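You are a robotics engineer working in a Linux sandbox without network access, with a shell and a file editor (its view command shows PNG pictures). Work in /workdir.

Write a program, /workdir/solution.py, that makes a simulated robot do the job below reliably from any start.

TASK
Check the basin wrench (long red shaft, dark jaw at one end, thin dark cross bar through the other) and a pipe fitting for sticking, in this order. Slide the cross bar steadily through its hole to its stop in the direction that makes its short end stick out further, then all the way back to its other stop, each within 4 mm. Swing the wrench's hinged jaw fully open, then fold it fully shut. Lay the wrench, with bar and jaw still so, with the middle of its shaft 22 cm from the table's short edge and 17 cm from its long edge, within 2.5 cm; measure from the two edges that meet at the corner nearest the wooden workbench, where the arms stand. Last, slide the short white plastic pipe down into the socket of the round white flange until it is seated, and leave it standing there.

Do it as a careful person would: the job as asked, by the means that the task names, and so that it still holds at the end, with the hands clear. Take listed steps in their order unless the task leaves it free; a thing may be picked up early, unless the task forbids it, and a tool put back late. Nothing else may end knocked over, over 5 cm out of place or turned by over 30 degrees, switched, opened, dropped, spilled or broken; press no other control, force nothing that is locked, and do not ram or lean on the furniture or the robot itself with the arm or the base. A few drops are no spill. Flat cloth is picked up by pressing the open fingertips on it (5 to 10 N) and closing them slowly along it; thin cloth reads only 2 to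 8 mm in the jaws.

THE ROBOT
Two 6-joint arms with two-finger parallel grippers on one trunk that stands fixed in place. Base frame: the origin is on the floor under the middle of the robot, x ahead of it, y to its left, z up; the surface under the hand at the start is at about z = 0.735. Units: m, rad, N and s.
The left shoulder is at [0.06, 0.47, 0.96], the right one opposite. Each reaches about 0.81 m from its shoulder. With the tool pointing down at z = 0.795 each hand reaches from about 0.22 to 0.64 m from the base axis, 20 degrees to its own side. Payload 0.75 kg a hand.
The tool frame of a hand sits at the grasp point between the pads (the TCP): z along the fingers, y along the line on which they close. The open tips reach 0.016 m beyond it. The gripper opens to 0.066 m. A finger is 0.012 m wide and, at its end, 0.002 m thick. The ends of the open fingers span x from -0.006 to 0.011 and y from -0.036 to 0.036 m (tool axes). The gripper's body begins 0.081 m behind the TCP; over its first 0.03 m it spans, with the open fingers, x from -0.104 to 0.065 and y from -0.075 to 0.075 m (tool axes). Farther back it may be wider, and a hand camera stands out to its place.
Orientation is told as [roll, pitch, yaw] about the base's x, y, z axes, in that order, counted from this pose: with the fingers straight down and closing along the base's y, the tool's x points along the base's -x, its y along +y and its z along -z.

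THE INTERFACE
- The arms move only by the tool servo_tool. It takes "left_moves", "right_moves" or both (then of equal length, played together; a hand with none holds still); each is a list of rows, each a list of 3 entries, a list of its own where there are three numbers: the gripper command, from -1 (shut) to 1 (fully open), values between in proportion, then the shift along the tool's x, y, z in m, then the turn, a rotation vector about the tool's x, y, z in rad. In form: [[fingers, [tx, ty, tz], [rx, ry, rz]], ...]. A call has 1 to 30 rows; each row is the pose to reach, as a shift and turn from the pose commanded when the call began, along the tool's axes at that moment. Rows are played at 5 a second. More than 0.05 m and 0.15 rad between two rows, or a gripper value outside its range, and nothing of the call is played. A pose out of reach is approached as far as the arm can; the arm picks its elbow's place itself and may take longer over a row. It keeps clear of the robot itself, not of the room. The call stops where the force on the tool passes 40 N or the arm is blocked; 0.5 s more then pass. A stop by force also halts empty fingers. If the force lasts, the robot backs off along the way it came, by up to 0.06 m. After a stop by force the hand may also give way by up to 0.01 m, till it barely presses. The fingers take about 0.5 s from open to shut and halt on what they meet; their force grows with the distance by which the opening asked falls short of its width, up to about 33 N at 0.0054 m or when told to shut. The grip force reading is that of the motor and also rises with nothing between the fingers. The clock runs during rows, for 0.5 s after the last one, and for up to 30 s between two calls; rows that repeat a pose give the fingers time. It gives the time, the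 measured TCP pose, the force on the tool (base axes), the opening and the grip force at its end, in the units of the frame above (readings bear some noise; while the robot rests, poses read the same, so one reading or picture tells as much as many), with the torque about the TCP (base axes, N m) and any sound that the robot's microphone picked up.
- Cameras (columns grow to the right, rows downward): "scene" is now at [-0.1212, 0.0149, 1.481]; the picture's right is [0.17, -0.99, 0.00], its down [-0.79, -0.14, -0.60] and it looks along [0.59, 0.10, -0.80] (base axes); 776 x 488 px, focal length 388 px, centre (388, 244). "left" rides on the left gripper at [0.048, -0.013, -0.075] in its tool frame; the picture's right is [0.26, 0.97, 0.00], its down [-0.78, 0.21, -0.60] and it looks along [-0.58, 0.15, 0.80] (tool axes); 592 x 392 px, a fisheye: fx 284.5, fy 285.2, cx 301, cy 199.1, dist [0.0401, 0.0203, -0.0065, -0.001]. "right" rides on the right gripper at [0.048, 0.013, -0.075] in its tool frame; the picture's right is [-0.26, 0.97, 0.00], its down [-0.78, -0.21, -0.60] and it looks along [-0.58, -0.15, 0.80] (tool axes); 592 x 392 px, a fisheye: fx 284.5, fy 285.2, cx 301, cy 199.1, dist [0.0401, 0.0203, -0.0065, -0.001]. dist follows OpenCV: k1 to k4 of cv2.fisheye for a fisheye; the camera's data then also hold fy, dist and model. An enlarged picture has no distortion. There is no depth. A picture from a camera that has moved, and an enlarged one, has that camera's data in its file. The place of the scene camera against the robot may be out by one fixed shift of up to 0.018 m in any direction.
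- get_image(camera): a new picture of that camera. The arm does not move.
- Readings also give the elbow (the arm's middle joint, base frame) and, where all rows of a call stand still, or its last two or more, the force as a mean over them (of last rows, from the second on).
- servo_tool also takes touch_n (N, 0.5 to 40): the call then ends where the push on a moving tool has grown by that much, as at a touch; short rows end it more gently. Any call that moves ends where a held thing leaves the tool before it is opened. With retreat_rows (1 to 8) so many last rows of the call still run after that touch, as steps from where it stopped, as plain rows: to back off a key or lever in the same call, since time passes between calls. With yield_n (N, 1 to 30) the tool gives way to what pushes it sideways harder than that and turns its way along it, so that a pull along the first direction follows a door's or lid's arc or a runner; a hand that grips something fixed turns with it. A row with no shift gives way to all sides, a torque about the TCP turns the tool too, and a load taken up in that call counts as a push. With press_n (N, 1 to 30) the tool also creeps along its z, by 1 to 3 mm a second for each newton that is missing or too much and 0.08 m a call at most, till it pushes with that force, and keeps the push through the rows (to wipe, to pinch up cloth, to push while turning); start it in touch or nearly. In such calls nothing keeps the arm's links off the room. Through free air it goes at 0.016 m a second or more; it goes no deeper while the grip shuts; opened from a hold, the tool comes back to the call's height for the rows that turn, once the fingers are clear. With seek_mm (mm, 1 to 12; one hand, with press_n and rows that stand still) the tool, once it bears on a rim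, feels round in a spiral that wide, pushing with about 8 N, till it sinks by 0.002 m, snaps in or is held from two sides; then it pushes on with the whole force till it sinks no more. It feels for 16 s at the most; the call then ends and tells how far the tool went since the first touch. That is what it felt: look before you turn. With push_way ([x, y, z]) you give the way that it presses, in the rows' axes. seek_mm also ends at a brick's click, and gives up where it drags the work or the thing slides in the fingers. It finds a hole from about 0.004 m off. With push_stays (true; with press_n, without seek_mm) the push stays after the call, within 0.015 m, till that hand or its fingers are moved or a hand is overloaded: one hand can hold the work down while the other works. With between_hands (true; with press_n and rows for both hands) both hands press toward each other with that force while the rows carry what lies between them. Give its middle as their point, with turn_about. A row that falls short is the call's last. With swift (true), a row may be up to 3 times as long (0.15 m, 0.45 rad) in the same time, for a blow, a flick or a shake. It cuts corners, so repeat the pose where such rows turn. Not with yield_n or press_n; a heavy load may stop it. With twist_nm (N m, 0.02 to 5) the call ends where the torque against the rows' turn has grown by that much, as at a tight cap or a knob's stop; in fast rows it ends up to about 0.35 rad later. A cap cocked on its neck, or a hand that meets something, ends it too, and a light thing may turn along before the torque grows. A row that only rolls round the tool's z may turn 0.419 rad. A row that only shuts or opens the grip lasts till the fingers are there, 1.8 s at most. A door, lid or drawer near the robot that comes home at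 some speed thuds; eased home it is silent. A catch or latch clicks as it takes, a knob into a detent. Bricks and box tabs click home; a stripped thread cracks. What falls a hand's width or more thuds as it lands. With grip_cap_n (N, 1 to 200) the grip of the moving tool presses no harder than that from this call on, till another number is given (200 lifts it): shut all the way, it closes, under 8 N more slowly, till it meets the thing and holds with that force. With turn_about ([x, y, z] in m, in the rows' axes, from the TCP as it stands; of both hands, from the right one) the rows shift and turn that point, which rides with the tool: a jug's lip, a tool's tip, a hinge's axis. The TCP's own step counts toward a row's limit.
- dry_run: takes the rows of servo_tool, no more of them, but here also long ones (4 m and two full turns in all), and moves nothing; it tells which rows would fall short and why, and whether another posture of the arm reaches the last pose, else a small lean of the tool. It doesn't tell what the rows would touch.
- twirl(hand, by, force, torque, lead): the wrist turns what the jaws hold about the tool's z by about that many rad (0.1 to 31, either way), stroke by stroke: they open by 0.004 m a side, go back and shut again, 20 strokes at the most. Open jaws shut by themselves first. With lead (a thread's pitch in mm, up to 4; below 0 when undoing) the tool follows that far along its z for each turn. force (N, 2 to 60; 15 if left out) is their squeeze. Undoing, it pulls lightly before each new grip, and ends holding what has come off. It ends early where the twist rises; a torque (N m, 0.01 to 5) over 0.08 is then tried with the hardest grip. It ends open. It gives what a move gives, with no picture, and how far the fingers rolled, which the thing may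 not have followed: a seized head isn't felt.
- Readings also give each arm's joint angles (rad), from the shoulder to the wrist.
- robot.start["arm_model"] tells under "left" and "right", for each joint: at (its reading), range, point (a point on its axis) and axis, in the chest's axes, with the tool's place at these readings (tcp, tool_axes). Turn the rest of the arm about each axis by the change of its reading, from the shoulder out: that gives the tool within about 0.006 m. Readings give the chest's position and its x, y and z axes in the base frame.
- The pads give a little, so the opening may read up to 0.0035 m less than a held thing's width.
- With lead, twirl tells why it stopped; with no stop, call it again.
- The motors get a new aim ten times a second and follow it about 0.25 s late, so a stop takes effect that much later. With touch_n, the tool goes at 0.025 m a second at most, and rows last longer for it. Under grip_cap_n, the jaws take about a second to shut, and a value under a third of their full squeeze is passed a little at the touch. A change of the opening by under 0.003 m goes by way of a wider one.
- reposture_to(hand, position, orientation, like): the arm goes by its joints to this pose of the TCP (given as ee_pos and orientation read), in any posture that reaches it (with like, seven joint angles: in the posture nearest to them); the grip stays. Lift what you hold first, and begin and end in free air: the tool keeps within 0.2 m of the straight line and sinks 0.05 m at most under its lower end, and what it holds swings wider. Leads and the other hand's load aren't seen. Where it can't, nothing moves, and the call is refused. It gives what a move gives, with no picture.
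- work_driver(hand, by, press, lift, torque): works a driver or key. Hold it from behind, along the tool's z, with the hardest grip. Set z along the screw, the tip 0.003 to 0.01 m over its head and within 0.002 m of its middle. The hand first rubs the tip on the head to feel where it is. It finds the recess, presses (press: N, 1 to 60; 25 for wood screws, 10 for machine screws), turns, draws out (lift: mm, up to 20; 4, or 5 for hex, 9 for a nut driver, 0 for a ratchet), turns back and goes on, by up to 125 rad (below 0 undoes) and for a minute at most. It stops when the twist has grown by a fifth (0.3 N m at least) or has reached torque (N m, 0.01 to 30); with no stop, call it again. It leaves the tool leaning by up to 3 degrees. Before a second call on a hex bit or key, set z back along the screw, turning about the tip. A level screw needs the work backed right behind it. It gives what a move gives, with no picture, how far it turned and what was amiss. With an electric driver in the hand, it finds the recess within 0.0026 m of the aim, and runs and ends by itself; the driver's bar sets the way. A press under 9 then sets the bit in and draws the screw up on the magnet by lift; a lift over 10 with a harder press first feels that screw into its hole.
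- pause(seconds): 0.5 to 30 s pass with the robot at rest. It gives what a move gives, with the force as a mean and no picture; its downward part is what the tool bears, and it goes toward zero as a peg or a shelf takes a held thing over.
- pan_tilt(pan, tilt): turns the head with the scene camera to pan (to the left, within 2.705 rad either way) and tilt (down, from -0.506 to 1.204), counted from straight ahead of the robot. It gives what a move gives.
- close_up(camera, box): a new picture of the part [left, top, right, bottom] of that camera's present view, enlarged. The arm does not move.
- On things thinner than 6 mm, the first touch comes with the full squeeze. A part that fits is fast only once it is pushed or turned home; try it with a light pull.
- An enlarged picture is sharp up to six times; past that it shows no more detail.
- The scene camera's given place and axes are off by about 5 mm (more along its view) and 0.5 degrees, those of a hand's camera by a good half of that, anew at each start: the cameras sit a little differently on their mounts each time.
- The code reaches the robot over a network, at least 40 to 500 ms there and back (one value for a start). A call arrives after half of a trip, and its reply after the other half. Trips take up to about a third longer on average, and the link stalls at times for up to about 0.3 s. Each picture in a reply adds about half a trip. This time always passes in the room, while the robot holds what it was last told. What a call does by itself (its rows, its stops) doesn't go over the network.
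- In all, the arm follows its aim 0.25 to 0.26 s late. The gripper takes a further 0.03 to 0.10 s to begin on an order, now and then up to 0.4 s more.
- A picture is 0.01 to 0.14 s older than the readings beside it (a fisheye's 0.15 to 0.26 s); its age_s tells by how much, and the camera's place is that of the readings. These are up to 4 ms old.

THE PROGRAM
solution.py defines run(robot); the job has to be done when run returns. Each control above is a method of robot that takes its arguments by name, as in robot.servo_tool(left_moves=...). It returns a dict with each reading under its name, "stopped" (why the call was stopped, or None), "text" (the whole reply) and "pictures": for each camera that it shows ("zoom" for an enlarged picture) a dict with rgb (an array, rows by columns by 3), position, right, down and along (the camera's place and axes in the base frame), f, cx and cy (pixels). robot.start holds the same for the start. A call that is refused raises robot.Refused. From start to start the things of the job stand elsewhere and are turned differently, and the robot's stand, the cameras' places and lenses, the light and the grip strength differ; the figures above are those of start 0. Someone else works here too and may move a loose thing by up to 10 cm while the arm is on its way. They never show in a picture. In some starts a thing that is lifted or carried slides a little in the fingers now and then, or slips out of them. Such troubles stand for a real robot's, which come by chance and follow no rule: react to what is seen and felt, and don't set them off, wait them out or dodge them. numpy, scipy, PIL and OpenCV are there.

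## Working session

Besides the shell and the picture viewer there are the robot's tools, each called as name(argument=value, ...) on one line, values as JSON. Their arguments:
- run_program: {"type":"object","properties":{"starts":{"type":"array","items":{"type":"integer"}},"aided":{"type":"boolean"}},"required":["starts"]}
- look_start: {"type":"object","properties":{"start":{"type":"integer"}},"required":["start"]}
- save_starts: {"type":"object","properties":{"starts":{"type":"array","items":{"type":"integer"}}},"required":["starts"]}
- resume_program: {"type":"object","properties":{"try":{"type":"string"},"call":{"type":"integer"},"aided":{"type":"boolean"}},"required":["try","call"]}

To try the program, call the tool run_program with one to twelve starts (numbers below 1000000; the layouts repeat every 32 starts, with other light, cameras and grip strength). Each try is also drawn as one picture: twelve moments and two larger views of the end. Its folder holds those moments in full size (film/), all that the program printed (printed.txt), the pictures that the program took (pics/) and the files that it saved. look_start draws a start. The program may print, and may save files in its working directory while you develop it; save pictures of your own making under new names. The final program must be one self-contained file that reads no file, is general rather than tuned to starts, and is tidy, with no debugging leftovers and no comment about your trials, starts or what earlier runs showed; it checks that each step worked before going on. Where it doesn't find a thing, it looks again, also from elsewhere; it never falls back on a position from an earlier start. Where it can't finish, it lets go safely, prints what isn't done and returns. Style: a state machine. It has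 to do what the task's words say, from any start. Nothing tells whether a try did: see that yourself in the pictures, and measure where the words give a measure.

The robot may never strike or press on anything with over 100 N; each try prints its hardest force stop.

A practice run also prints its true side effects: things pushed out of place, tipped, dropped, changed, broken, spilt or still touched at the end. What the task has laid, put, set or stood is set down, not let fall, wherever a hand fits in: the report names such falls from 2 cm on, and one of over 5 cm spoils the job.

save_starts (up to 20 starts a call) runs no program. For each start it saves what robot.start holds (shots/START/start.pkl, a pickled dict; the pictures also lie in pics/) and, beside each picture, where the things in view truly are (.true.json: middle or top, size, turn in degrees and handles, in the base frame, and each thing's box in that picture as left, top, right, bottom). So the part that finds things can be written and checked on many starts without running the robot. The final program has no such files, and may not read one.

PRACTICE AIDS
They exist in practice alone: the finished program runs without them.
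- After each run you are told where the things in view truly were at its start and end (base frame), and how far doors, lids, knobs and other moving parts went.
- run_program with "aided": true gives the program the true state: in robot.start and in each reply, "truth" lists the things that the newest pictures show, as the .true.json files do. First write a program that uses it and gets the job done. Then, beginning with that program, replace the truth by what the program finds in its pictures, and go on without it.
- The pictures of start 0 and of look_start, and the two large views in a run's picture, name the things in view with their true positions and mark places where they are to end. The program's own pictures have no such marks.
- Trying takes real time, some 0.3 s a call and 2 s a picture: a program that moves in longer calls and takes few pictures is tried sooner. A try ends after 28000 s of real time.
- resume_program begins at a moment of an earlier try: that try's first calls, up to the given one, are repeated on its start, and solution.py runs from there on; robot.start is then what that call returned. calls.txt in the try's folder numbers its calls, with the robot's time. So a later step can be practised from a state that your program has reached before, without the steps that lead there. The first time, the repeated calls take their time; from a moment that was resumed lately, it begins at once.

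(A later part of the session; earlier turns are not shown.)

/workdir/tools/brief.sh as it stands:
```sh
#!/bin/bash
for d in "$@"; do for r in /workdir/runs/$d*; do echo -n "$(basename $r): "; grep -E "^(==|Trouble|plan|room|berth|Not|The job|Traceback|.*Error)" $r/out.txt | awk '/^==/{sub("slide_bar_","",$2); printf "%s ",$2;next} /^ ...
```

run_program(starts=[497,498,499,500,501,502,503,504,505,506,507,508], aided=true)

```text
start 497: the program ran to its end; ended at 456 s after 243 calls; force stops 0; side effects: none; picture: runs/087_start497/film.png
truly, at the start (base frame, m): wrench cross bar middle [0.246, -0.012, 0.744], slid to 0.008 (shut 0.0, open 0.03); wrench jaw middle [0.465, 0.155, 0.746], turned to 0.2 degrees (shut 0.0, open 60.0); basin wrench middle [0.357, 0.06, 0.745], turned 46.0 degrees; white pipe stub middle [0.39, -0.124, 0.746], turned 102.0 degrees; socket flange middle [0.447, 0.02, 0.751], turned 87.0 degrees; bagged supply tube middle [0.379, 0.251, 0.745], turned 43.0 degrees; large roller wheel middle [0.537, 0.104, 0.747], turned to 0.7 degrees (shut 0.0, open 360.0); brad box middle [0.604, 0.317, 0.746], turned 108.0 degrees; spline roller middle [0.625, 0.099, 0.747], turned -3.0 degrees; rubber stopper middle [0.574, -0.202, 0.746], turned 45.0 degrees; midget wrench pouch middle [0.622, 0.021, 0.738], turned 44.0 degrees; torpedo level middle [0.683, 0.198, 0.747], turned 136.0 degrees; solder spool middle [0.681, 0.29, 0.756], turned 5.0 degrees; steel coupler middle [0.604, -0.177, 0.744], turned 45.0 degrees; large screwdriver middle [0.639, 0.158, 0.748], turned 153.0 degrees; rubber washer middle [0.623, -0.156, 0.74], turned 45.0 degrees
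truly, at the end (base frame, m): wrench cross bar middle [0.304, -0.032, 0.744], slid to 0.0003 (shut 0.0, open 0.03); wrench jaw middle [0.506, 0.157, 0.746], turned to -0.0 degrees (shut 0.0, open 60.0); basin wrench middle [0.411, 0.049, 0.745], turned 54.0 degrees; folding table top [0.778, -0.141, 0.735], turned -45.0 degrees; white pipe stub middle [0.455, 0.003, 0.796], turned -69.0 degrees; socket flange middle [0.455, 0.003, 0.751], turned 85.0 degrees; bagged supply tube middle [0.379, 0.251, 0.745], turned 43.0 degrees
truly, parts that move: wrench cross bar slides from 0 (shut) to 30 (open) mm: 8 at the start, -0 to 30 on the way, 0.3 at the end; wrench jaw turns from 0 (shut) to 60 (open) degrees: 0.2 at the start, -0 to 60 on the way, -0 at the end; large roller wheel turns from 0 (shut) to 360 (open) degrees: 0.7 at the start, 0.7 to 0.7 on the way, 0.7 at the end; small roller wheel turns from 0 (shut) to 360 (open) degrees: 0.4 at the start, 0.4 to 0.4 on the way, 0.4 at the end; left tool box latch turns from 0 (shut) to 100 (open) degrees: 84 at the start, 84 to 84 on the way, 84 at the end
Trouble: the basin wrench is not where it was
The job is done.

start 498: the program ran to its end; ended at 415 s after 215 calls; force stops 0; side effects: none; picture: runs/087_start498/film.png
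truly, at the start (base frame, m): wrench cross bar middle [0.338, -0.007, 0.744], slid to 0.008 (shut 0.0, open 0.03); wrench jaw middle [0.557, 0.159, 0.746], turned to 0.2 degrees (shut 0.0, open 60.0); basin wrench middle [0.449, 0.064, 0.745], turned 46.0 degrees; white pipe stub middle [0.394, -0.111, 0.746], turned -172.0 degrees; socket flange middle [0.491, -0.04, 0.751], turned 133.0 degrees; bagged supply tube middle [0.379, 0.251, 0.745], turned 43.0 degrees; brad box middle [0.604, 0.317, 0.746], turned 108.0 degrees; large roller wheel middle [0.537, 0.104, 0.747], turned to 0.7 degrees (shut 0.0, open 360.0); rubber eraser block middle [0.552, -0.177, 0.747], turned 35.0 degrees; solder spool middle [0.681, 0.29, 0.756], turned 5.0 degrees; spline roller middle [0.625, 0.099, 0.747], turned -3.0 degrees; torpedo level middle [0.683, 0.198, 0.747], turned 136.0 degrees; rubber stopper middle [0.574, -0.202, 0.746], turned 45.0 degrees; square key middle [0.58, -0.175, 0.742], turned -56.0 degrees; brass slug middle [0.6, -0.157, 0.741], turned 45.0 degrees; carpenter pencil middle [0.604, -0.139, 0.741], turned 27.0 degrees
truly, at the end (base frame, m): wrench cross bar middle [0.313, -0.047, 0.744], slid to 0.0012 (shut 0.0, open 0.03); wrench jaw middle [0.501, 0.156, 0.746], turned to 0.0 degrees (shut 0.0, open 60.0); basin wrench middle [0.414, 0.041, 0.745], turned 58.0 degrees; folding table top [0.778, -0.141, 0.735], turned -45.0 degrees; white pipe stub middle [0.495, -0.034, 0.796], turned 102.0 degrees; socket flange middle [0.495, -0.034, 0.751], turned 135.0 degrees; bagged supply tube middle [0.379, 0.251, 0.745], turned 43.0 degrees
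truly, parts that move: wrench cross bar slides from 0 (shut) to 30 (open) mm: 8 at the start, -0 to 30 on the way, 1.2 at the end; wrench jaw turns from 0 (shut) to 60 (open) degrees: 0.2 at the start, -0 to 60 on the way, 0 at the end; large roller wheel turns from 0 (shut) to 360 (open) degrees: 0.7 at the start, 0.7 to 0.7 on the way, 0.7 at the end; small roller wheel turns from 0 (shut) to 360 (open) degrees: 0.4 at the start, 0.4 to 0.4 on the way, 0.4 at the end; left tool box latch turns from 0 (shut) to 100 (open) degrees: 84 at the start, 84 to 84 on the way, 84 at the end
Trouble: the basin wrench is not where it was
The job is done.

start 499: the program ran to its end; ended at 393 s after 205 calls; force stops 0; side effects: none; picture: runs/087_start499/film.png
truly, at the start (base frame, m): wrench cross bar middle [0.304, 0.068, 0.744], slid to 0.008 (shut 0.0, open 0.03); wrench jaw middle [0.523, 0.234, 0.746], turned to 0.2 degrees (shut 0.0, open 60.0); basin wrench middle [0.415, 0.139, 0.745], turned 46.0 degrees; white pipe stub middle [0.384, -0.049, 0.746], turned -117.0 degrees; socket flange middle [0.511, 0.027, 0.751], turned -45.0 degrees; bagged supply tube middle [0.379, 0.251, 0.745], turned 43.0 degrees; brad box middle [0.604, 0.318, 0.746], turned 108.0 degrees; large roller wheel middle [0.537, 0.104, 0.747], turned to 0.7 degrees (shut 0.0, open 360.0); rubber eraser block middle [0.552, -0.177, 0.747], turned 35.0 degrees; square key middle [0.58, -0.175, 0.742], turned -56.0 degrees; midget wrench pouch middle [0.622, 0.021, 0.738], turned 44.0 degrees; solder spool middle [0.681, 0.29, 0.756], turned 5.0 degrees; carpenter pencil middle [0.604, -0.139, 0.741], turned 27.0 degrees; rubber stopper middle [0.574, -0.202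, 0.746], turned 45.0 degrees; spline roller middle [0.625, 0.1, 0.747], turned -3.0 degrees; steel coupler middle [0.604, -0.176, 0.744], turned 45.0 degrees
truly, at the end (base frame, m): wrench cross bar middle [0.448, -0.094, 0.744], slid to 0.0 (shut 0.0, open 0.03); wrench jaw middle [0.364, 0.17, 0.746], turned to 1.7 degrees (shut 0.0, open 60.0); basin wrench middle [0.421, 0.037, 0.745], turned 118.0 degrees; white pipe stub middle [0.509, 0.026, 0.796], turned -92.0 degrees; socket flange middle [0.509, 0.026, 0.751], turned -44.0 degrees; bagged supply tube middle [0.377, 0.253, 0.745], turned 42.0 degrees
truly, parts that move: wrench cross bar slides from 0 (shut) to 30 (open) mm: 8 at the start, -0 to 30 on the way, 0 at the end; wrench jaw turns from 0 (shut) to 60 (open) degrees: 0.2 at the start, -0 to 60 on the way, 1.7 at the end; large roller wheel turns from 0 (shut) to 360 (open) degrees: 0.7 at the start, 0.7 to 0.7 on the way, 0.7 at the end; small roller wheel turns from 0 (shut) to 360 (open) degrees: 0.4 at the start, 0.4 to 0.4 on the way, 0.4 at the end
The job is done.

start 500: the program ran to its end; ended at 492 s after 271 calls; force stops 0; side effects: none; picture: runs/087_start500/film.png
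truly, at the start (base frame, m): wrench cross bar middle [0.305, 0.009, 0.744], slid to 0.008 (shut 0.0, open 0.03); wrench jaw middle [0.524, 0.176, 0.746], turned to 0.2 degrees (shut 0.0, open 60.0); basin wrench middle [0.415, 0.08, 0.745], turned 46.0 degrees; white pipe stub middle [0.396, -0.102, 0.746], turned 132.0 degrees; socket flange middle [0.476, -0.046, 0.751], turned -156.0 degrees; bagged supply tube middle [0.379, 0.251, 0.745], turned 43.0 degrees; large roller wheel middle [0.537, 0.104, 0.747], turned to 0.7 degrees (shut 0.0, open 360.0); brad box middle [0.604, 0.317, 0.746], turned 108.0 degrees; rubber eraser block middle [0.552, -0.177, 0.747], turned 35.0 degrees; solder spool middle [0.681, 0.29, 0.756], turned 5.0 degrees; spline roller middle [0.625, 0.099, 0.747], turned -3.0 degrees; torpedo level middle [0.683, 0.198, 0.747], turned 136.0 degrees; square key middle [0.58, -0.175, 0.742], turned -56.0 degrees; rubber stopper middle [0.574, -0.202, 0.746], turned 45.0 degrees; brass slug middle [0.6, -0.157, 0.741], turned 45.0 degrees; carpenter pencil middle [0.604, -0.139, 0.741], turned 27.0 degrees
truly, at the end (base frame, m): wrench cross bar middle [0.322, -0.057, 0.744], slid to 0.0004 (shut 0.0, open 0.03); wrench jaw middle [0.491, 0.162, 0.746], turned to -0.0 degrees (shut 0.0, open 60.0); basin wrench middle [0.414, 0.04, 0.745], turned 63.0 degrees; white pipe stub middle [0.478, -0.041, 0.796], turned 105.0 degrees; socket flange middle [0.478, -0.041, 0.751], turned -157.0 degrees; bagged supply tube middle [0.379, 0.251, 0.745], turned 43.0 degrees
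truly, parts that move: wrench cross bar slides from 0 (shut) to 30 (open) mm: 8 at the start, -0 to 30 on the way, 0.4 at the end; wrench jaw turns from 0 (shut) to 60 (open) degrees: 0.2 at the start, 0 to 60 on the way, -0 at the end; large roller wheel turns from 0 (shut) to 360 (open) degrees: 0.7 at the start, 0.7 to 0.7 on the way, 0.7 at the end; small roller wheel turns from 0 (shut) to 360 (open) degrees: 0.4 at the start, 0.4 to 0.4 on the way, 0.4 at the end; left tool box latch turns from 0 (shut) to 100 (open) degrees: 84 at the start, 84 to 84 on the way, 84 at the end
Trouble: the fingers missed the basin wrench
The job is done.

start 501: the program ran to its end; ended at 456 s after 258 calls; force stops 0; side effects: none; picture: runs/087_start501/film.png
truly, at the start (base frame, m): wrench cross bar middle [0.278, 0.013, 0.744], slid to 0.008 (shut 0.0, open 0.03); wrench jaw middle [0.497, 0.18, 0.746], turned to 0.2 degrees (shut 0.0, open 60.0); basin wrench middle [0.388, 0.085, 0.745], turned 46.0 degrees; white pipe stub middle [0.397, -0.049, 0.746], turned -57.0 degrees; socket flange middle [0.472, 0.022, 0.751], turned -38.0 degrees; bagged supply tube middle [0.379, 0.251, 0.745], turned 43.0 degrees; rubber eraser block middle [0.552, -0.177, 0.747], turned 35.0 degrees; square key middle [0.58, -0.175, 0.742], turned -56.0 degrees; dark nut middle [0.588, -0.166, 0.741], turned 45.0 degrees; rubber stopper middle [0.574, -0.202, 0.746], turned 45.0 degrees; brad box middle [0.604, 0.317, 0.746], turned 108.0 degrees; carpenter pencil middle [0.604, -0.139, 0.741], turned 27.0 degrees; brass slug middle [0.6, -0.157, 0.741], turned 45.0 degrees; steel coupler middle [0.604, -0.177, 0.744], turned 45.0 degrees; rubber washer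 middle [0.623, -0.156, 0.74], turned 45.0 degrees; large socket middle [0.636, -0.143, 0.748], turned 45.0 degrees
truly, at the end (base frame, m): wrench cross bar middle [0.322, -0.052, 0.744], slid to 0.0 (shut 0.0, open 0.03); wrench jaw middle [0.492, 0.167, 0.746], turned to -0.0 degrees (shut 0.0, open 60.0); basin wrench middle [0.415, 0.045, 0.745], turned 63.0 degrees; folding table top [0.778, -0.141, 0.735], turned -45.0 degrees; white pipe stub middle [0.475, 0.016, 0.796], turned -105.0 degrees; socket flange middle [0.475, 0.016, 0.751], turned -39.0 degrees; bagged supply tube middle [0.379, 0.251, 0.745], turned 43.0 degrees
truly, parts that move: wrench cross bar slides from 0 (shut) to 30 (open) mm: 8 at the start, -0 to 30 on the way, 0 at the end; wrench jaw turns from 0 (shut) to 60 (open) degrees: 0.2 at the start, -0 to 60 on the way, -0 at the end; large roller wheel turns from 0 (shut) to 360 (open) degrees: 0.7 at the start, 0.7 to 0.7 on the way, 0.7 at the end; small roller wheel turns from 0 (shut) to 360 (open) degrees: 0.4 at the start, 0.4 to 0.4 on the way, 0.4 at the end
The job is done.

start 502: the program ran to its end; ended at 479 s after 232 calls; force stops 0; side effects: none; picture: runs/087_start502/film.png
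truly, at the start (base frame, m): wrench cross bar middle [0.231, 0.05, 0.744], slid to 0.008 (shut 0.0, open 0.03); wrench jaw middle [0.45, 0.217, 0.746], turned to 0.2 degrees (shut 0.0, open 60.0); basin wrench middle [0.342, 0.121, 0.745], turned 46.0 degrees; white pipe stub middle [0.523, -0.075, 0.746], turned 51.0 degrees; socket flange middle [0.395, -0.008, 0.751], turned 43.0 degrees; bagged supply tube middle [0.379, 0.251, 0.745], turned 43.0 degrees; large roller wheel middle [0.537, 0.104, 0.747], turned to 0.7 degrees (shut 0.0, open 360.0); rubber eraser block middle [0.552, -0.177, 0.747], turned 35.0 degrees; square key middle [0.58, -0.175, 0.742], turned -56.0 degrees; carpenter pencil middle [0.604, -0.139, 0.741], turned 27.0 degrees; rubber stopper middle [0.574, -0.202, 0.746], turned 45.0 degrees; midget wrench pouch middle [0.622, 0.021, 0.738], turned 44.0 degrees; steel coupler middle [0.604, -0.177, 0.744], turned 45.0 degrees; rubber washer middle [0.623, -0.156, 0.74], turned 45.0 degrees; large socket middle [0.636, -0.143, 0.748], turned 45.0 degrees; spline roller middle [0.625, 0.099, 0.747], turned -3.0 degrees
truly, at the end (base frame, m): wrench cross bar middle [0.437, -0.094, 0.744], slid to 0.0019 (shut 0.0, open 0.03); wrench jaw middle [0.372, 0.175, 0.746], turned to -0.0 degrees (shut 0.0, open 60.0); basin wrench middle [0.419, 0.038, 0.745], turned 114.0 degrees; folding table top [0.778, -0.141, 0.735], turned -45.0 degrees; white pipe stub middle [0.373, -0.021, 0.796], turned -5.0 degrees; socket flange middle [0.373, -0.021, 0.751], turned 42.0 degrees; bagged supply tube middle [0.379, 0.251, 0.745], turned 43.0 degrees
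truly, parts that move: wrench cross bar slides from 0 (shut) to 30 (open) mm: 8 at the start, -0 to 30 on the way, 1.9 at the end; wrench jaw turns from 0 (shut) to 60 (open) degrees: 0.2 at the start, -0 to 60 on the way, -0 at the end; large roller wheel turns from 0 (shut) to 360 (open) degrees: 0.7 at the start, 0.7 to 0.7 on the way, 0.7 at the end; small roller wheel turns from 0 (shut) to 360 (open) degrees: 0.4 at the start, 0.4 to 0.4 on the way, 0.4 at the end
The job is done.

start 503: the program ran to its end; ended at 373 s after 203 calls; force stops 0; side effects: none; picture: runs/087_start503/film.png
truly, at the start (base frame, m): wrench cross bar middle [0.265, -0.001, 0.744], slid to 0.008 (shut 0.0, open 0.03); wrench jaw middle [0.484, 0.166, 0.746], turned to 0.2 degrees (shut 0.0, open 60.0); basin wrench middle [0.376, 0.07, 0.745], turned 46.0 degrees; white pipe stub middle [0.455, -0.091, 0.746], turned -57.0 degrees; socket flange middle [0.511, 0.026, 0.751], turned -45.0 degrees; bagged supply tube middle [0.379, 0.251, 0.745], turned 43.0 degrees; rubber eraser block middle [0.552, -0.177, 0.747], turned 35.0 degrees; square key middle [0.58, -0.175, 0.742], turned -56.0 degrees; rubber stopper middle [0.574, -0.202, 0.746], turned 45.0 degrees; brad box middle [0.604, 0.317, 0.746], turned 108.0 degrees; large roller wheel middle [0.537, 0.104, 0.747], turned to 0.7 degrees (shut 0.0, open 360.0); carpenter pencil middle [0.604, -0.139, 0.741], turned 27.0 degrees; brass slug middle [0.6, -0.157, 0.741], turned 45.0 degrees; steel coupler middle [0.604, -0.177, 0.744], turned 45.0 degrees; rubber washer middle [0.623, -0.156, 0.74], turned 45.0 degrees; large socket middle [0.636, -0.143, 0.748], turned 45.0 degrees
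truly, at the end (base frame, m): wrench cross bar middle [0.345, -0.073, 0.744], slid to 0.0002 (shut 0.0, open 0.03); wrench jaw middle [0.463, 0.178, 0.746], turned to -0.0 degrees (shut 0.0, open 60.0); basin wrench middle [0.415, 0.042, 0.745], turned 76.0 degrees; folding table top [0.778, -0.141, 0.735], turned -45.0 degrees; white pipe stub middle [0.509, 0.028, 0.796], turned -45.0 degrees; socket flange middle [0.509, 0.028, 0.751], turned -46.0 degrees; bagged supply tube middle [0.379, 0.251, 0.745], turned 43.0 degrees
truly, parts that move: wrench cross bar slides from 0 (shut) to 30 (open) mm: 8 at the start, -0 to 30 on the way, 0.2 at the end; wrench jaw turns from 0 (shut) to 60 (open) degrees: 0.2 at the start, -0 to 60 on the way, -0 at the end; large roller wheel turns from 0 (shut) to 360 (open) degrees: 0.7 at the start, 0.7 to 0.7 on the way, 0.7 at the end; small roller wheel turns from 0 (shut) to 360 (open) degrees: 0.4 at the start, 0.4 to 0.4 on the way, 0.4 at the end; left tool box latch turns from 0 (shut) to 100 (open) degrees: 84 at the start, 84 to 84 on the way, 84 at the end
The job is done.

start 504: the program ran to its end; ended at 387 s after 229 calls; force stops 0; side effects: none; picture: runs/087_start504/film.png
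truly, at the start (base frame, m): wrench cross bar middle [0.318, 0.072, 0.744], slid to 0.008 (shut 0.0, open 0.03); wrench jaw middle [0.537, 0.238, 0.746], turned to 0.1 degrees (shut 0.0, open 60.0); basin wrench middle [0.429, 0.143, 0.745], turned 46.0 degrees; white pipe stub middle [0.451, -0.12, 0.746], turned -146.0 degrees; socket flange middle [0.46, 0.031, 0.751], turned -84.0 degrees; bagged supply tube middle [0.379, 0.251, 0.745], turned 43.0 degrees; brad box middle [0.604, 0.317, 0.746], turned 108.0 degrees; large roller wheel middle [0.537, 0.104, 0.747], turned to 0.7 degrees (shut 0.0, open 360.0); solder spool middle [0.681, 0.29, 0.756], turned 5.0 degrees; square key middle [0.58, -0.175, 0.742], turned -56.0 degrees; rubber stopper middle [0.574, -0.202, 0.746], turned 45.0 degrees; midget wrench pouch middle [0.622, 0.021, 0.738], turned 44.0 degrees; steel coupler middle [0.604, -0.177, 0.744], turned 45.0 degrees; torpedo level middle [0.683, 0.198, 0.747], turned 136.0 degrees; rubber washer middle [0.623, -0.156, 0.74], turned 45.0 degrees; spline roller middle [0.625, 0.099, 0.747], turned -3.0 degrees
truly, at the end (base frame, m): wrench cross bar middle [0.315, -0.044, 0.744], slid to 0.0004 (shut 0.0, open 0.03); wrench jaw middle [0.501, 0.16, 0.746], turned to 0.0 degrees (shut 0.0, open 60.0); basin wrench middle [0.415, 0.044, 0.745], turned 58.0 degrees; folding table top [0.778, -0.141, 0.735], turned -45.0 degrees; white pipe stub middle [0.486, 0.032, 0.796], turned 101.0 degrees; socket flange middle [0.486, 0.032, 0.751], turned -84.0 degrees; bagged supply tube middle [0.379, 0.251, 0.745], turned 43.0 degrees
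truly, parts that move: wrench cross bar slides from 0 (shut) to 30 (open) mm: 8 at the start, -0 to 30 on the way, 0.4 at the end; wrench jaw turns from 0 (shut) to 60 (open) degrees: 0.1 at the start, 0 to 60 on the way, 0 at the end; large roller wheel turns from 0 (shut) to 360 (open) degrees: 0.7 at the start, 0.7 to 0.7 on the way, 0.7 at the end; small roller wheel turns from 0 (shut) to 360 (open) degrees: 0.4 at the start, 0.4 to 0.4 on the way, 0.4 at the end; left tool box latch turns from 0 (shut) to 100 (open) degrees: 84 at the start, 84 to 84 on the way, 84 at the end
The job is done.

start 505: the program ran to its end; ended at 324 s after 181 calls; force stops 0; side effects: none; picture: runs/087_start505/film.png
truly, at the start (base frame, m): wrench cross bar middle [0.267, 0.056, 0.744], slid to 0.008 (shut 0.0, open 0.03); wrench jaw middle [0.486, 0.222, 0.746], turned to 0.2 degrees (shut 0.0, open 60.0); basin wrench middle [0.377, 0.127, 0.745], turned 46.0 degrees; white pipe stub middle [0.403, -0.055, 0.746], turned 77.0 degrees; socket flange middle [0.511, 0.027, 0.751], turned -45.0 degrees; bagged supply tube middle [0.379, 0.251, 0.745], turned 43.0 degrees; brad box middle [0.604, 0.318, 0.746], turned 108.0 degrees; large roller wheel middle [0.537, 0.104, 0.747], turned to 0.7 degrees (shut 0.0, open 360.0); solder spool middle [0.681, 0.29, 0.756], turned 5.0 degrees; rubber eraser block middle [0.552, -0.177, 0.747], turned 35.0 degrees; square key middle [0.58, -0.175, 0.742], turned -56.0 degrees; rubber stopper middle [0.574, -0.202, 0.746], turned 45.0 degrees; carpenter pencil middle [0.604, -0.139, 0.741], turned 27.0 degrees; midget wrench pouch middle [0.622, 0.021, 0.738], turned 44.0 degrees; torpedo level middle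 [0.683, 0.199, 0.747], turned 136.0 degrees; steel coupler middle [0.604, -0.176, 0.744], turned 45.0 degrees
truly, at the end (base frame, m): wrench cross bar middle [0.309, -0.035, 0.744], slid to 0.0009 (shut 0.0, open 0.03); wrench jaw middle [0.51, 0.155, 0.746], turned to -0.0 degrees (shut 0.0, open 60.0); basin wrench middle [0.415, 0.046, 0.745], turned 54.0 degrees; white pipe stub middle [0.511, 0.029, 0.796], turned 66.0 degrees; socket flange middle [0.511, 0.029, 0.751], turned -45.0 degrees; bagged supply tube middle [0.379, 0.251, 0.745], turned 43.0 degrees
truly, parts that move: wrench cross bar slides from 0 (shut) to 30 (open) mm: 8 at the start, -0 to 30 on the way, 0.9 at the end; wrench jaw turns from 0 (shut) to 60 (open) degrees: 0.2 at the start, 0 to 60 on the way, -0 at the end; large roller wheel turns from 0 (shut) to 360 (open) degrees: 0.7 at the start, 0.7 to 0.7 on the way, 0.7 at the end; small roller wheel turns from 0 (shut) to 360 (open) degrees: 0.4 at the start, 0.4 to 0.4 on the way, 0.4 at the end
The job is done.

start 506: the program ran to its end; ended at 439 s after 233 calls; force stops 0; side effects: none; picture: runs/087_start506/film.png
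truly, at the start (base frame, m): wrench cross bar middle [0.27, -0.003, 0.744], slid to 0.008 (shut 0.0, open 0.03); wrench jaw middle [0.489, 0.164, 0.746], turned to 0.2 degrees (shut 0.0, open 60.0); basin wrench middle [0.381, 0.068, 0.745], turned 46.0 degrees; white pipe stub middle [0.4, -0.071, 0.746], turned -3.0 degrees; socket flange middle [0.481, 0.016, 0.751], turned 45.0 degrees; bagged supply tube middle [0.379, 0.251, 0.745], turned 43.0 degrees; rubber eraser block middle [0.552, -0.177, 0.747], turned 35.0 degrees; brad box middle [0.604, 0.317, 0.746], turned 108.0 degrees; square key middle [0.58, -0.175, 0.742], turned -56.0 degrees; rubber stopper middle [0.574, -0.202, 0.746], turned 45.0 degrees; dark nut middle [0.588, -0.166, 0.741], turned 45.0 degrees; carpenter pencil middle [0.604, -0.139, 0.741], turned 27.0 degrees; brass slug middle [0.6, -0.157, 0.741], turned 45.0 degrees; steel coupler middle [0.604, -0.177, 0.744], turned 45.0 degrees; rubber washer middle [0.623, -0.156, 0.74], turned 45.0 degrees; large roller wheel middle [0.537, 0.104, 0.747], turned to 0.7 degrees (shut 0.0, open 360.0)
truly, at the end (base frame, m): wrench cross bar middle [0.315, -0.052, 0.744], slid to 0.0007 (shut 0.0, open 0.03); wrench jaw middle [0.5, 0.154, 0.746], turned to -0.0 degrees (shut 0.0, open 60.0); basin wrench middle [0.414, 0.038, 0.745], turned 59.0 degrees; white pipe stub middle [0.479, 0.016, 0.796], turned -57.0 degrees; socket flange middle [0.479, 0.016, 0.751], turned 44.0 degrees; bagged supply tube middle [0.379, 0.251, 0.745], turned 43.0 degrees
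truly, parts that move: wrench cross bar slides from 0 (shut) to 30 (open) mm: 8 at the start, -0 to 30 on the way, 0.7 at the end; wrench jaw turns from 0 (shut) to 60 (open) degrees: 0.2 at the start, -0 to 60 on the way, -0 at the end; large roller wheel turns from 0 (shut) to 360 (open) degrees: 0.7 at the start, 0.7 to 0.7 on the way, 0.7 at the end; small roller wheel turns from 0 (shut) to 360 (open) degrees: 0.4 at the start, 0.4 to 0.4 on the way, 0.4 at the end; left tool box latch turns from 0 (shut) to 100 (open) degrees: 84 at the start, 84 to 84 on the way, 84 at the end
Trouble: the basin wrench is not where it was
The job is done.

start 507: the program ran to its end; ended at 427 s after 205 calls; force stops 0; side effects: none; picture: runs/087_start507/film.png
truly, at the start (base frame, m): wrench cross bar middle [0.305, 0.022, 0.744], slid to 0.008 (shut 0.0, open 0.03); wrench jaw middle [0.524, 0.189, 0.746], turned to 0.2 degrees (shut 0.0, open 60.0); basin wrench middle [0.416, 0.094, 0.745], turned 46.0 degrees; white pipe stub middle [0.422, -0.142, 0.746], turned 41.0 degrees; socket flange middle [0.489, -0.041, 0.751], turned 138.0 degrees; bagged supply tube middle [0.379, 0.251, 0.745], turned 43.0 degrees; brad box middle [0.604, 0.317, 0.746], turned 108.0 degrees; large roller wheel middle [0.537, 0.104, 0.747], turned to 0.7 degrees (shut 0.0, open 360.0); solder spool middle [0.681, 0.29, 0.756], turned 5.0 degrees; spline roller middle [0.625, 0.099, 0.747], turned -3.0 degrees; torpedo level middle [0.683, 0.198, 0.747], turned 136.0 degrees; large screwdriver middle [0.639, 0.158, 0.748], turned 153.0 degrees; midget wrench pouch middle [0.622, 0.021, 0.738], turned 44.0 degrees; bagged drain plug middle [0.765, 0.209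, 0.775], turned -45.0 degrees; rubber eraser block middle [0.552, -0.177, 0.747], turned 35.0 degrees; rubber stopper middle [0.574, -0.202, 0.746], turned 45.0 degrees
truly, at the end (base frame, m): wrench cross bar middle [0.321, -0.052, 0.744], slid to 0.0009 (shut 0.0, open 0.03); wrench jaw middle [0.499, 0.159, 0.746], turned to -0.0 degrees (shut 0.0, open 60.0); basin wrench middle [0.417, 0.04, 0.745], turned 60.0 degrees; folding table top [0.778, -0.141, 0.735], turned -45.0 degrees; white pipe stub middle [0.49, -0.038, 0.796], turned -82.0 degrees; socket flange middle [0.49, -0.038, 0.751], turned 137.0 degrees; bagged supply tube middle [0.379, 0.251, 0.745], turned 43.0 degrees
truly, parts that move: wrench cross bar slides from 0 (shut) to 30 (open) mm: 8 at the start, -0 to 30 on the way, 0.9 at the end; wrench jaw turns from 0 (shut) to 60 (open) degrees: 0.2 at the start, -0 to 60 on the way, -0 at the end; large roller wheel turns from 0 (shut) to 360 (open) degrees: 0.7 at the start, 0.7 to 0.7 on the way, 0.7 at the end; small roller wheel turns from 0 (shut) to 360 (open) degrees: 0.4 at the start, 0.4 to 0.4 on the way, 0.4 at the end; left tool box latch turns from 0 (shut) to 100 (open) degrees: 84 at the start, 84 to 84 on the way, 84 at the end
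The job is done.

start 508: the program ran to its end; ended at 363 s after 196 calls; force stops 0; side effects: none; picture: runs/087_start508/film.png
truly, at the start (base frame, m): wrench cross bar middle [0.298, 0.47, 0.744], slid to 0.008 (shut 0.0, open 0.03); wrench jaw middle [0.571, 0.433, 0.746], turned to 0.2 degrees (shut 0.0, open 60.0); basin wrench middle [0.426, 0.442, 0.745], turned 1.0 degrees; folding table top [0.55, -0.05, 0.735], turned -90.0 degrees; white pipe stub middle [0.297, 0.299, 0.746], turned -49.0 degrees; socket flange middle [0.461, 0.283, 0.751], turned -166.0 degrees; left tool box latch middle [0.307, -0.234, 0.924], turned to 84.0 degrees (shut 0.0, open 100.0); bagged supply tube middle [0.545, 0.509, 0.745], turned -2.0 degrees; rubber stopper middle [0.363, 0.051, 0.746], turned 0.0 degrees; rubber eraser block middle [0.365, 0.084, 0.747], turned -10.0 degrees; green cap middle [0.374, -0.069, 0.744], turned 0.0 degrees; wooden dowel middle [0.392, -0.041, 0.741], turned -2.0 degrees; steel coupler middle [0.402, 0.048, 0.744], turned 0.0 degrees; square key middle [0.386, 0.066, 0.742], turned -101.0 degrees; dark nut middle [0.398, 0.067, 0.741], turned 0.0 degrees; pocket screwdriver middle [0.433, -0.057, 0.744], turned -4.0 degrees
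truly, at the end (base frame, m): wrench cross bar middle [0.341, 0.224, 0.744], slid to 0.0002 (shut 0.0, open 0.03); wrench jaw middle [0.469, 0.47, 0.746], turned to 1.4 degrees (shut 0.0, open 60.0); basin wrench middle [0.415, 0.335, 0.745], turned 73.0 degrees; folding table top [0.55, -0.05, 0.735], turned -90.0 degrees; white pipe stub middle [0.464, 0.281, 0.796], turned 16.0 degrees; socket flange middle [0.464, 0.281, 0.751], turned -166.0 degrees; right tool box latch middle [0.307, -0.53, 0.924], turned to 84.0 degrees (shut 0.0, open 100.0); braided connector middle [0.427, -0.444, 0.816], turned -90.0 degrees; copper pipe middle [0.449, -0.469, 0.803], turned 4.0 degrees; oil tin cap middle [0.442, -0.59, 0.787], turned 100.0 degrees; hand cleaner jar middle [0.486, -0.522, 0.791], turned 119.0 degrees; tool box middle [0.477, -0.382, 0.834], turned -90.0 degrees; cutting oil tin middle [0.477, -0.584, 0.787], turned 100.0 degrees; primer can cap middle [0.556, -0.495, 0.856], turned 0.0 degrees; ferrule pack middle [0.467, -0.424, 0.801], turned -102.0 degrees; brass plug middle [0.461, -0.489, 0.77], turned 0.0 degrees
truly, parts that move: wrench cross bar slides from 0 (shut) to 30 (open) mm: 8 at the start, -0 to 30 on the way, 0.2 at the end; wrench jaw turns from 0 (shut) to 60 (open) degrees: 0.2 at the start, -0 to 60 on the way, 1.4 at the end; left tool box latch turns from 0 (shut) to 100 (open) degrees: 84 at the start, 84 to 84 on the way, 84 at the end; right tool box latch turns from 0 (shut) to 100 (open) degrees: 84 at the start, 84 to 84 on the way, 84 at the end; large roller wheel turns from 0 (shut) to 360 (open) degrees: 0.7 at the start, 0.7 to 0.7 on the way, 0.7 at the end; small roller wheel turns from 0 (shut) to 360 (open) degrees: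 0.4 at the start, 0.4 to 0.4 on the way, 0.4 at the end
Trouble: the basin wrench is not where it was
The job is done.
```

```bash
cd /workdir && tools/brief.sh 087_ | sed 's/ find_socket enter_socket push_home check_all <The job is done.>/ ✓/' | cut -c1-500; cat src/f_plan.py
```

```text
087_start497:  out (b 0.0r) back (b 0.1r) swing_jaw (b 0.08l) <Trouble: the basin wrench is not where it was> recover survey swing_jaw [room 8.59] (b 1.01l) (b 0.01l) survey lay_wrench [berth 2.3] (f 0.47l) (b 0.44l) survey check_wrench seat_pipe (w 0.86r) ✓ 
087_start498:  out [room 3.28] (b 1.83l) <Trouble: the basin wrench is not where it was> recover survey out (b 0.03r) back (b 0.06r) swing_jaw [room 9.41] (b 1.01l) (b 0.16l) survey lay_wrench [berth 0.72] (b 0.42l) survey check_wrench seat_pipe (w 0.5r) ✓ 
087_start499:  out [room 2.99] (b 0.0l) (b 0.12l) back (b 0.13l) swing_jaw (b 0.15l) survey lay_wrench [berth 1.29] (b 0.15l) survey check_wrench seat_pipe (w 0.91l) ✓ 
087_start500:  out [room 7.45] (b 1.09l) (b 0.06r) <Trouble: the fingers missed the basin wrench> recover survey out (b 0.12r) back (b 0.12r) swing_jaw [room 2.17] (b 1.23l) (b 0.01l) survey lay_wrench [berth 2.25] (w 0.01r) (b 0.31l) survey check_wrench seat_pipe (w 0.47r) ✓ 
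087_start501:  out (b 1.06r) back (b 1.03r) swing_jaw [room 9.84] (b 0.0l) (b 0.0l) survey swing_jaw (b 0.26l) survey lay_wrench [berth 2.34] (w 0.23r) (b 1.58l) survey check_wrench seat_pipe (w 0.63l) ✓ 
087_start502:  out (b 0.11r) back (b 0.2r) swing_jaw (b 0.0l) survey lay_wrench [berth 2.62] (f 0.22r) (b 0.17l) survey check_wrench seat_pipe (w 2.7r) seat_pipe (w 1.08l) ✓ 
087_start503:  out (b 0.0r) back (b 0.0r) swing_jaw (b 0.14l) survey lay_wrench [room 2.54] (b 1.04l) [berth 0.93] (b 0.34l) survey check_wrench seat_pipe (w 1.68r) ✓ 
087_start504:  out [room 5.65] (b 0.0l) (b 0.12l) back (b 0.13l) swing_jaw (b 0.01l) survey lay_wrench [berth 1.98] (f 0.47l) (b 0.37l) survey check_wrench seat_pipe (w 1.54r) ✓ 
087_start505:  out (b 0.14l) back (b 0.14l) swing_jaw (b 0.51l) survey lay_wrench [berth 0.71] (b 0.28l) survey check_wrench seat_pipe (w 1.13l) ✓ 
087_start506:  out [room 2.3] (b 1.02l) (b 0.07r) back (b 0.11r) swing_jaw (b 1.0l) survey lay_wrench [berth 2.49] (w 0.1r) (b 0.55l) <Trouble: the basin wrench is not where it was> recover survey lay_wrench [berth 1.88] (b 0.44l) survey check_wrench seat_pipe (w 0.62r) ✓ 
087_start507:  out (b 0.24r) back (b 0.67r) swing_jaw [room 8.88] (b 1.03l) (b 0.0l) survey lay_wrench [berth 0.67] (b 0.32l) survey check_wrench seat_pipe (w 1.79r) ✓ 
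087_start508:  out (b 0.1l) back (b 0.1l) swing_jaw (b 0.17l) <Trouble: the basin wrench is not where it was> recover survey swing_jaw [room 15.29] (b 0.0l) (b 0.33l) survey lay_wrench [berth 1.62] (b 0.0l) survey check_wrench seat_pipe (w 1.53l) ✓ 
# ---------------------------------------------------------------- choosing grips and places

HOVER, LOW_LIFT, HIGH_LIFT, BOSS_LIFT = 0.055, 0.018, 0.046, 0.064
TIP_FLOOR = TABLE + 0.0025
ENTRY_TILT = 0.25
HAND_DISCS = np.array([(x, y, -0.081) for x in np.linspace(-0.094, 0.055, 5) for y in np.linspace(-0.065, 0.065, 5)])

Grip = collections.namedtuple('Grip', 'point closing opening width floor leans rolls')
Plan = collections.namedtuple('Plan', 'cost arm thing part grip hold')
NO_PLAN = Plan(np.inf, *[None] * 5)

BAR_GRIPS = [Grip((-0.1206, -0.0225, -0.001), 0.1, 0.030, 0.0089, TIP_FLOOR + 0.001, (0, -0.15, 0.15), (0, -0.12, 0.12))]
JAW_GRIPS = [Grip((-0.001, -0.028, 0), 0, 0.044, 0.026, TIP_FLOOR + 0.001, (0, -0.2, 0.2, -0.4, 0.4), (0, -0.15, 0.15))]
SHAFT_GRIPS = [Grip((x, 0, 0), np.pi / 2, 0.030, 0.016, TIP_FLOOR - 0.0005, (0, -0.25, 0.25, -0.45, 0.45), (0,))
               for x in (0, -0.008, 0.008)]
BOSS_GRIPS = [Grip((0, 0, 0.022), closing, 0.05, 0.031, TABLE + 0.011, (0, -0.3, 0.3, -0.55, 0.55), (0,))
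              for closing in np.arange(0, 3.1, np.pi / 6)]
PIPE_GRIP = Grip((0, 0, 0), np.pi / 2, 0.042, 0.0195, TIP_FLOOR - 0.0005, (0, -0.25, 0.25, -0.5, 0.5), (0, -0.15, 0.15))
CRAMPED_PIPE_GRIPS = [PIPE_GRIP._replace(point=(x, y, 0), opening=0.032, leans=(0, -0.3, 0.3), rolls=(-0.3, 0.3))
                      for y in (0, -0.006, 0.006) for x in (0, -0.03, 0.03)]
SEATING_GRIPS = [PIPE_GRIP._replace(point=(x, 0, 0), leans=(-0.4, -0.55, -0.7)) for x in (-0.018, 0.018)]
CARRYING_GRIPS = {Wrench: SHAFT_GRIPS, Flange: BOSS_GRIPS, Pipe: [PIPE_GRIP] + CRAMPED_PIPE_GRIPS}


def pinch(point, closing, lean, roll, grip):
    """The tool's pose with the point between the fingers and their lowest corner at the grip's floor."""
    R = turn(Z * (closing - np.pi / 2)) @ turn(X * roll) @ turn(Y * lean) @ DOWN
    lowest = min(R[2] @ [x, y * grip.opening / 2, 0] for x in (-0.005, 0.005) for y in (-1, 1))
    depth = (point[2] + lowest - grip.floor) / -R[2, 2]
    return frame(R, point - R @ [0.004, 0, TIP - depth])


def pinches(part, grip):
    """The ways to take a grip of a part that lies at this pose, each with a cost for its slant."""
    point = apply(part, grip.point)
    for flip, lean, roll in itertools.product((0, np.pi), grip.leans, grip.rolls):
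        yield 0.6 * abs(lean) + 2.5 * abs(roll), pinch(point, yaw_of(part) + grip.closing + flip, lean, roll, grip)


def hand_discs(T, opening):
    """The room that the open fingers and the hand's body take."""
    fingers = [(0.003, side * (opening / 2 + out), z, radius) for side in (-1, 1)
               for out, z, radius in ((0.001, TIP, 0.005), (0.003, TIP - 0.008, 0.007), (0.006, TIP - 0.02, 0.01), (0.014, -0.04, 0.018))]
    discs = np.vstack([fingers, np.c_[HAND_DISCS, np.full(len(HAND_DISCS), 0.012)]])
    return np.c_[apply(T, discs[:, :3]), discs[:, 3]]


def raised(T, height):
    return shifted(T, Z * height)


def bar_stroke(x, T, slide):
    return between(T, shifted(T, turn(Z * x[3]) @ Y * (x[4] - slide)), 0.0018)


def jaw_stroke(x, T, angle):
    pivot = apply(flat_frame(*x[:4]), JAW_PIVOT)
    return [swung(T, pivot, Z * a) for a in np.linspace(0, angle - x[5], int(abs(angle - x[5]) / 0.05) + 2)[1:]]


def effort(start, x):
    return 2 * norm((x - start)[:2]) + 0.2 * abs(x[3] - start[3])


def stand_gap(discs):
    return (discs[:, 0] - discs[:, 3]).min() - STAND_FRONT


def route(thing, target, n):
    """A thing's places on its way to a target. The way bows out where it would pass close by the robot's stand."""
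    s = np.linspace(0, 1, n + 1)[1:]
    way = thing.x + np.outer(s, target - thing.x)
    if min(thing.x[0], target[0]) - thing.size < STAND_FRONT + 0.03:
        way[:, 0] += np.clip([0.03 - stand_gap(thing.discs(x)) for x in way], 0, 0.15 * np.minimum(s, 1 - s))
    return way


def carried(thing, target, T, step, angle):
    """The tool's poses that take a thing along its route, from a grip at T."""
    n = int(max(norm((target - thing.x)[:2]) / step, abs(target[3] - thing.x[3]) / angle)) + 1
    return [flat_frame(*x[:4]) @ inv(thing.pose) @ T for x in route(thing, target, n)]


def upright(place, azimuth):
    """The pose of the pipe with its +x end down at a place."""
    R = turn(Z * azimuth)
    return frame(np.array([-Z, R @ Y, R @ X]).T, place + Z * PIPE_LENGTH / 2)


def end_down(hold):
    """A hold on the pipe, in that frame of the pipe whose +x end the fingers point to; that end goes into the socket."""
    return hold if hold[0, 2] > 0 else flat_frame(0, 0, 0, np.pi) @ hold


def heading(T):
    """The level way in which the fingers point."""
    return unit(T[:3, 2] * [1, 1, 0])


def past_socket(T):
    """The tool's pose, from the one T with the pipe seated, at which its camera sees the whole socket in front of the pipe."""
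    return shifted(T, heading(T) * 0.022 + Z * 0.045)


def cheapest(options, rough, *finer, most=250):
    """The option with the least sum of costs, and that sum. The finer costs are reckoned only while an option may still win."""
    best, least = None, np.inf
    for cost, option in sorted(((rough(option), option) for option in options), key=first_of)[:most]:
        for more in finer:
            if cost < least - 0.05:
                cost += more(option)
            else:
                break
        else:
            if cost < least:
                best, least = option, cost
    return least, best


class Planner:
    """Weighs arms, grips and places. A cost under 1 is easy; over 2, something is in the way or hard to reach."""

    def __init__(self, bench, arms):
        self.bench, self.arms = bench, arms
        self.tried, self.blocked = [], []

    def grudge(self, arm, T):
        return sum(other is arm and norm(gap(T, F) * [10, 10, 10, 1, 1, 1]) < 0.2 for other, F in self.tried) * 0.6

    def plan(self, thing, x, body, grips, motion, more=None):
        """The best arm and grip for a motion, which gives the tool's poses that follow the pose of the grip.
        A further cost may be given as a function of the arm and that pose."""
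        part = thing.poses(x)[body]

        def reach(option):
            arm, _, _, T = option
            poses = motion(T)
            return arm.cost([raised(T, HOVER), T] + poses + [raised(poses[-1], HOVER)]) + self.grudge(arm, T)

        def room(option):
            _, grip, _, T = option
            return self.bench.crowding(np.vstack([hand_discs(P, grip.opening) for P in [T] + motion(T)]), thing, leeway=0.003)

        def rest(option):
            return more(option[0], option[3]) if more else 0.0

        options = [(arm, grip, slant + 0.03 * k, T) for k, grip in enumerate(grips) for slant, T in pinches(part, grip) for arm in self.arms]
        cost, option = cheapest(options, lambda option: option[2], reach, room, rest)
        if option is None:
            return NO_PLAN
        arm, grip, _, T = option
        return Plan(cost, arm, thing, body, grip, inv(part) @ T)

    def sliding(self, x, slide):
        wrench = self.bench.wrench
        plan = self.plan(wrench, x, 1, BAR_GRIPS, lambda T: bar_stroke(x, T, slide)[-1:])
        swept = wrench.discs(np.r_[x[:4], slide, x[5]], top=False)[len(wrench.room[0]):-len(wrench.room[2])]
        return plan._replace(cost=plan.cost + 0.5 * self.bench.crowding(swept, wrench) + self.jostling(x, [x[ANGLE]]))

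    def swinging(self, x, angle):
        plan = self.plan(self.bench.wrench, x, 2, JAW_GRIPS, lambda T: jaw_stroke(x, T, angle)[::-6][::-1])
        return plan._replace(cost=plan.cost + self.jostling(x, np.linspace(0, angle, 4)))

    def jostling(self, x, angles):
        """Grows as the jaw, at these angles, nears the clutter. The wrench shifts a little while it is worked on."""
        wrench = self.bench.wrench
        discs = np.vstack([wrench.discs(np.r_[x[:ANGLE], angle], top=False)[-len(wrench.room[2]):] for angle in angles])
        return 0.5 * nearness(self.bench.clutter_gap(discs) - 0.01)

    def lifting(self, x):
        def hindrance(arm, T):
            return 2.5 * (self.bench.on_flange(x) or not arm.can_carry([T, raised(T, LOW_LIFT)], Wrench.weight))

        return self.plan(self.bench.wrench, x, 0, SHAFT_GRIPS[:1], lambda T: [T], hindrance)

    def passages(self, thing, target):
        """The costs and heights for taking a thing past all that lies on its way to a place, the best first. At no height it is drawn.
        The long wrench passes higher over the flange's boss, for an end may dip in the fingers."""
        way = np.vstack([thing.discs(x, top=False) for x in route(thing, target, 11)])
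        stand = nearness((stand_gap(way) - 0.004) / 2)
        high = BOSS_LIFT if thing is self.bench.wrench and disc_gap(way, self.bench.flange.discs()[1:]) < 0.004 else HIGH_LIFT
        return sorted((extra + self.bench.crowding(way + [0, 0, lift - 0.008, 0], thing) + self.blocked.count((thing, lift)), lift)
                      for lift, extra in ((LOW_LIFT, 0.2 * stand), (high, 0.6 + stand + self.bench.overhang(thing.discs())), (0, 1.0)))

    def passage(self, thing, target, passages, arm, T):
        """The best of these passages that an arm has the strength for, from a grip at T."""
        way = [T] + carried(thing, target, T, 0.05, 0.3)
        return next((cost, lift) for cost, lift in passages if not lift or arm.can_carry([T] + [raised(P, lift) for P in way], thing.weight))

    def carrying(self, thing, target):
        """The plan for carrying a thing; its cost leaves out that of the best passage."""
        passages = self.passages(thing, target)
        return self.plan(thing, thing.x, 0, CARRYING_GRIPS[type(thing)], lambda T: carried(thing, target, T, 0.15, 0.8),
                         lambda arm, T: self.passage(thing, target, passages, arm, T)[0] - passages[0][0])

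    def seat(self, arm, hold):
        """The cost and the tool's pose for seating the pipe, with the tool at this pose in the pipe's frame."""
        bench, seat = self.bench, self.bench.flange.x[:3] + Z * PLATE_TOP

        def reach(T):
            tilted = raised(swung(T, seat, np.cross(Z, heading(T)) * ENTRY_TILT), BOSS_TOP)
            return arm.cost([past_socket(T), tilted, T, T @ frame(p=-Z * HOVER)])

        poses = [upright(seat, a) @ end_down(hold) for a in np.arange(-np.pi, np.pi, 0.17)]
        return cheapest(poses, lambda T: abs(wrap(np.arctan2(T[1, 2], T[0, 2]) - arm.azimuth(T[:3, 3]))) * 0.2,
                        lambda T: 2 * nearness((apply(T, HAND_BODY)[:, 2].min() - TABLE - 0.008) / 4),
                        reach, lambda T: bench.crowding(hand_discs(T, 0.03), bench.pipe), most=24)

    def seating_cost(self):
        """A function that gives the plan for seating the pipe from a place."""
        pipe, known = self.bench.pipe, {}

        def seating(x):
            def afterwards(arm, T):
                hold = inv(flat_frame(*x[:4])) @ T
                key = arm.side, *np.round((end_down(hold)[:3, 2:]).ravel(), 3)
                if key not in known:
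                    known[key] = self.seat(arm, hold)[0]
                return known[key]

            plan = self.plan(pipe, x, 0, SEATING_GRIPS, lambda T: [T], afterwards)
            return plan._replace(cost=plan.cost + self.bench.overhang(pipe.discs(x)))

        return seating

    def places(self, thing, middle, radius, step, swing, turn_step=0.2):
        s = np.arange(-(radius // step), radius // step + 1) * step
        turns = np.arange(-(swing // turn_step), swing // turn_step + 1) * turn_step
        return [np.r_[middle[:2] + (dx, dy), thing.x[2], thing.x[3] + a, thing.x[4:]]
                for dx, dy, a in itertools.product(s, s, turns) if np.hypot(dx, dy) <= radius]

    def free_place(self, thing, options, avoid, *finer, but=(), margin=0.006, home=None):
        """The cost and the best of these places to carry a thing to: near its home, or else its present place,
        and clear of all else and of the discs to avoid."""
        bench, home = self.bench, thing.x if home is None else home

        def rough(x):
            discs = thing.discs(x, top=False) + [0, 0, 0, margin]
            return effort(home, x) + bench.exposure(discs) + bench.crowding(discs, thing, *but) + nearness(disc_gap(discs, avoid))

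        return cheapest(options, rough, lambda x: self.passages(thing, x)[0][0], *finer, lambda x: self.carrying(thing, x).cost)

    def berth(self, flange_home):
        """How the wrench is to lie at the goal. Being in the way counts against the pipe's and the flange's present places."""
        bench = self.bench
        wrench, pipe, flange = bench.wrench, bench.pipe, bench.flange

        def rough(x):
            discs = wrench.discs(x, top=False)
            in_way = disc_gap(discs, flange.discs())
            shift = max(0.0, PLATE_RADIUS + 0.008 - (norm(discs[:, :2] - flange_home[:2]) - discs[:, 3]).min())
            return (effort(wrench.x, x) + (norm(x[:2] - bench.goal[:2]) / 0.012) ** 2 + 0.1 * bench.exposure(discs)
                    + nearness(bench.clutter_gap(discs) - 0.006) + min(1.0, nearness(disc_gap(discs, pipe.discs()) - 0.006))
                    + min(nearness(in_way - 0.002), 1 + (shift / 0.032) ** 4))

        def reach(x):
            move, passages = flat_frame(*x[:4]) @ inv(wrench.pose), self.passages(wrench, x)
            ways = [(slant, arm, T) for slant, T in pinches(wrench.pose, SHAFT_GRIPS[0]) for arm in self.arms]
            return cheapest(ways, first_of, lambda way: way[1].cost([way[2], move @ way[2]]),
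                            lambda way: self.passage(wrench, x, passages, *way[1:])[0])[0]

        return cheapest(self.places(wrench, bench.goal, 0.0121, 0.004, 1.3, 0.1), rough, reach)
```

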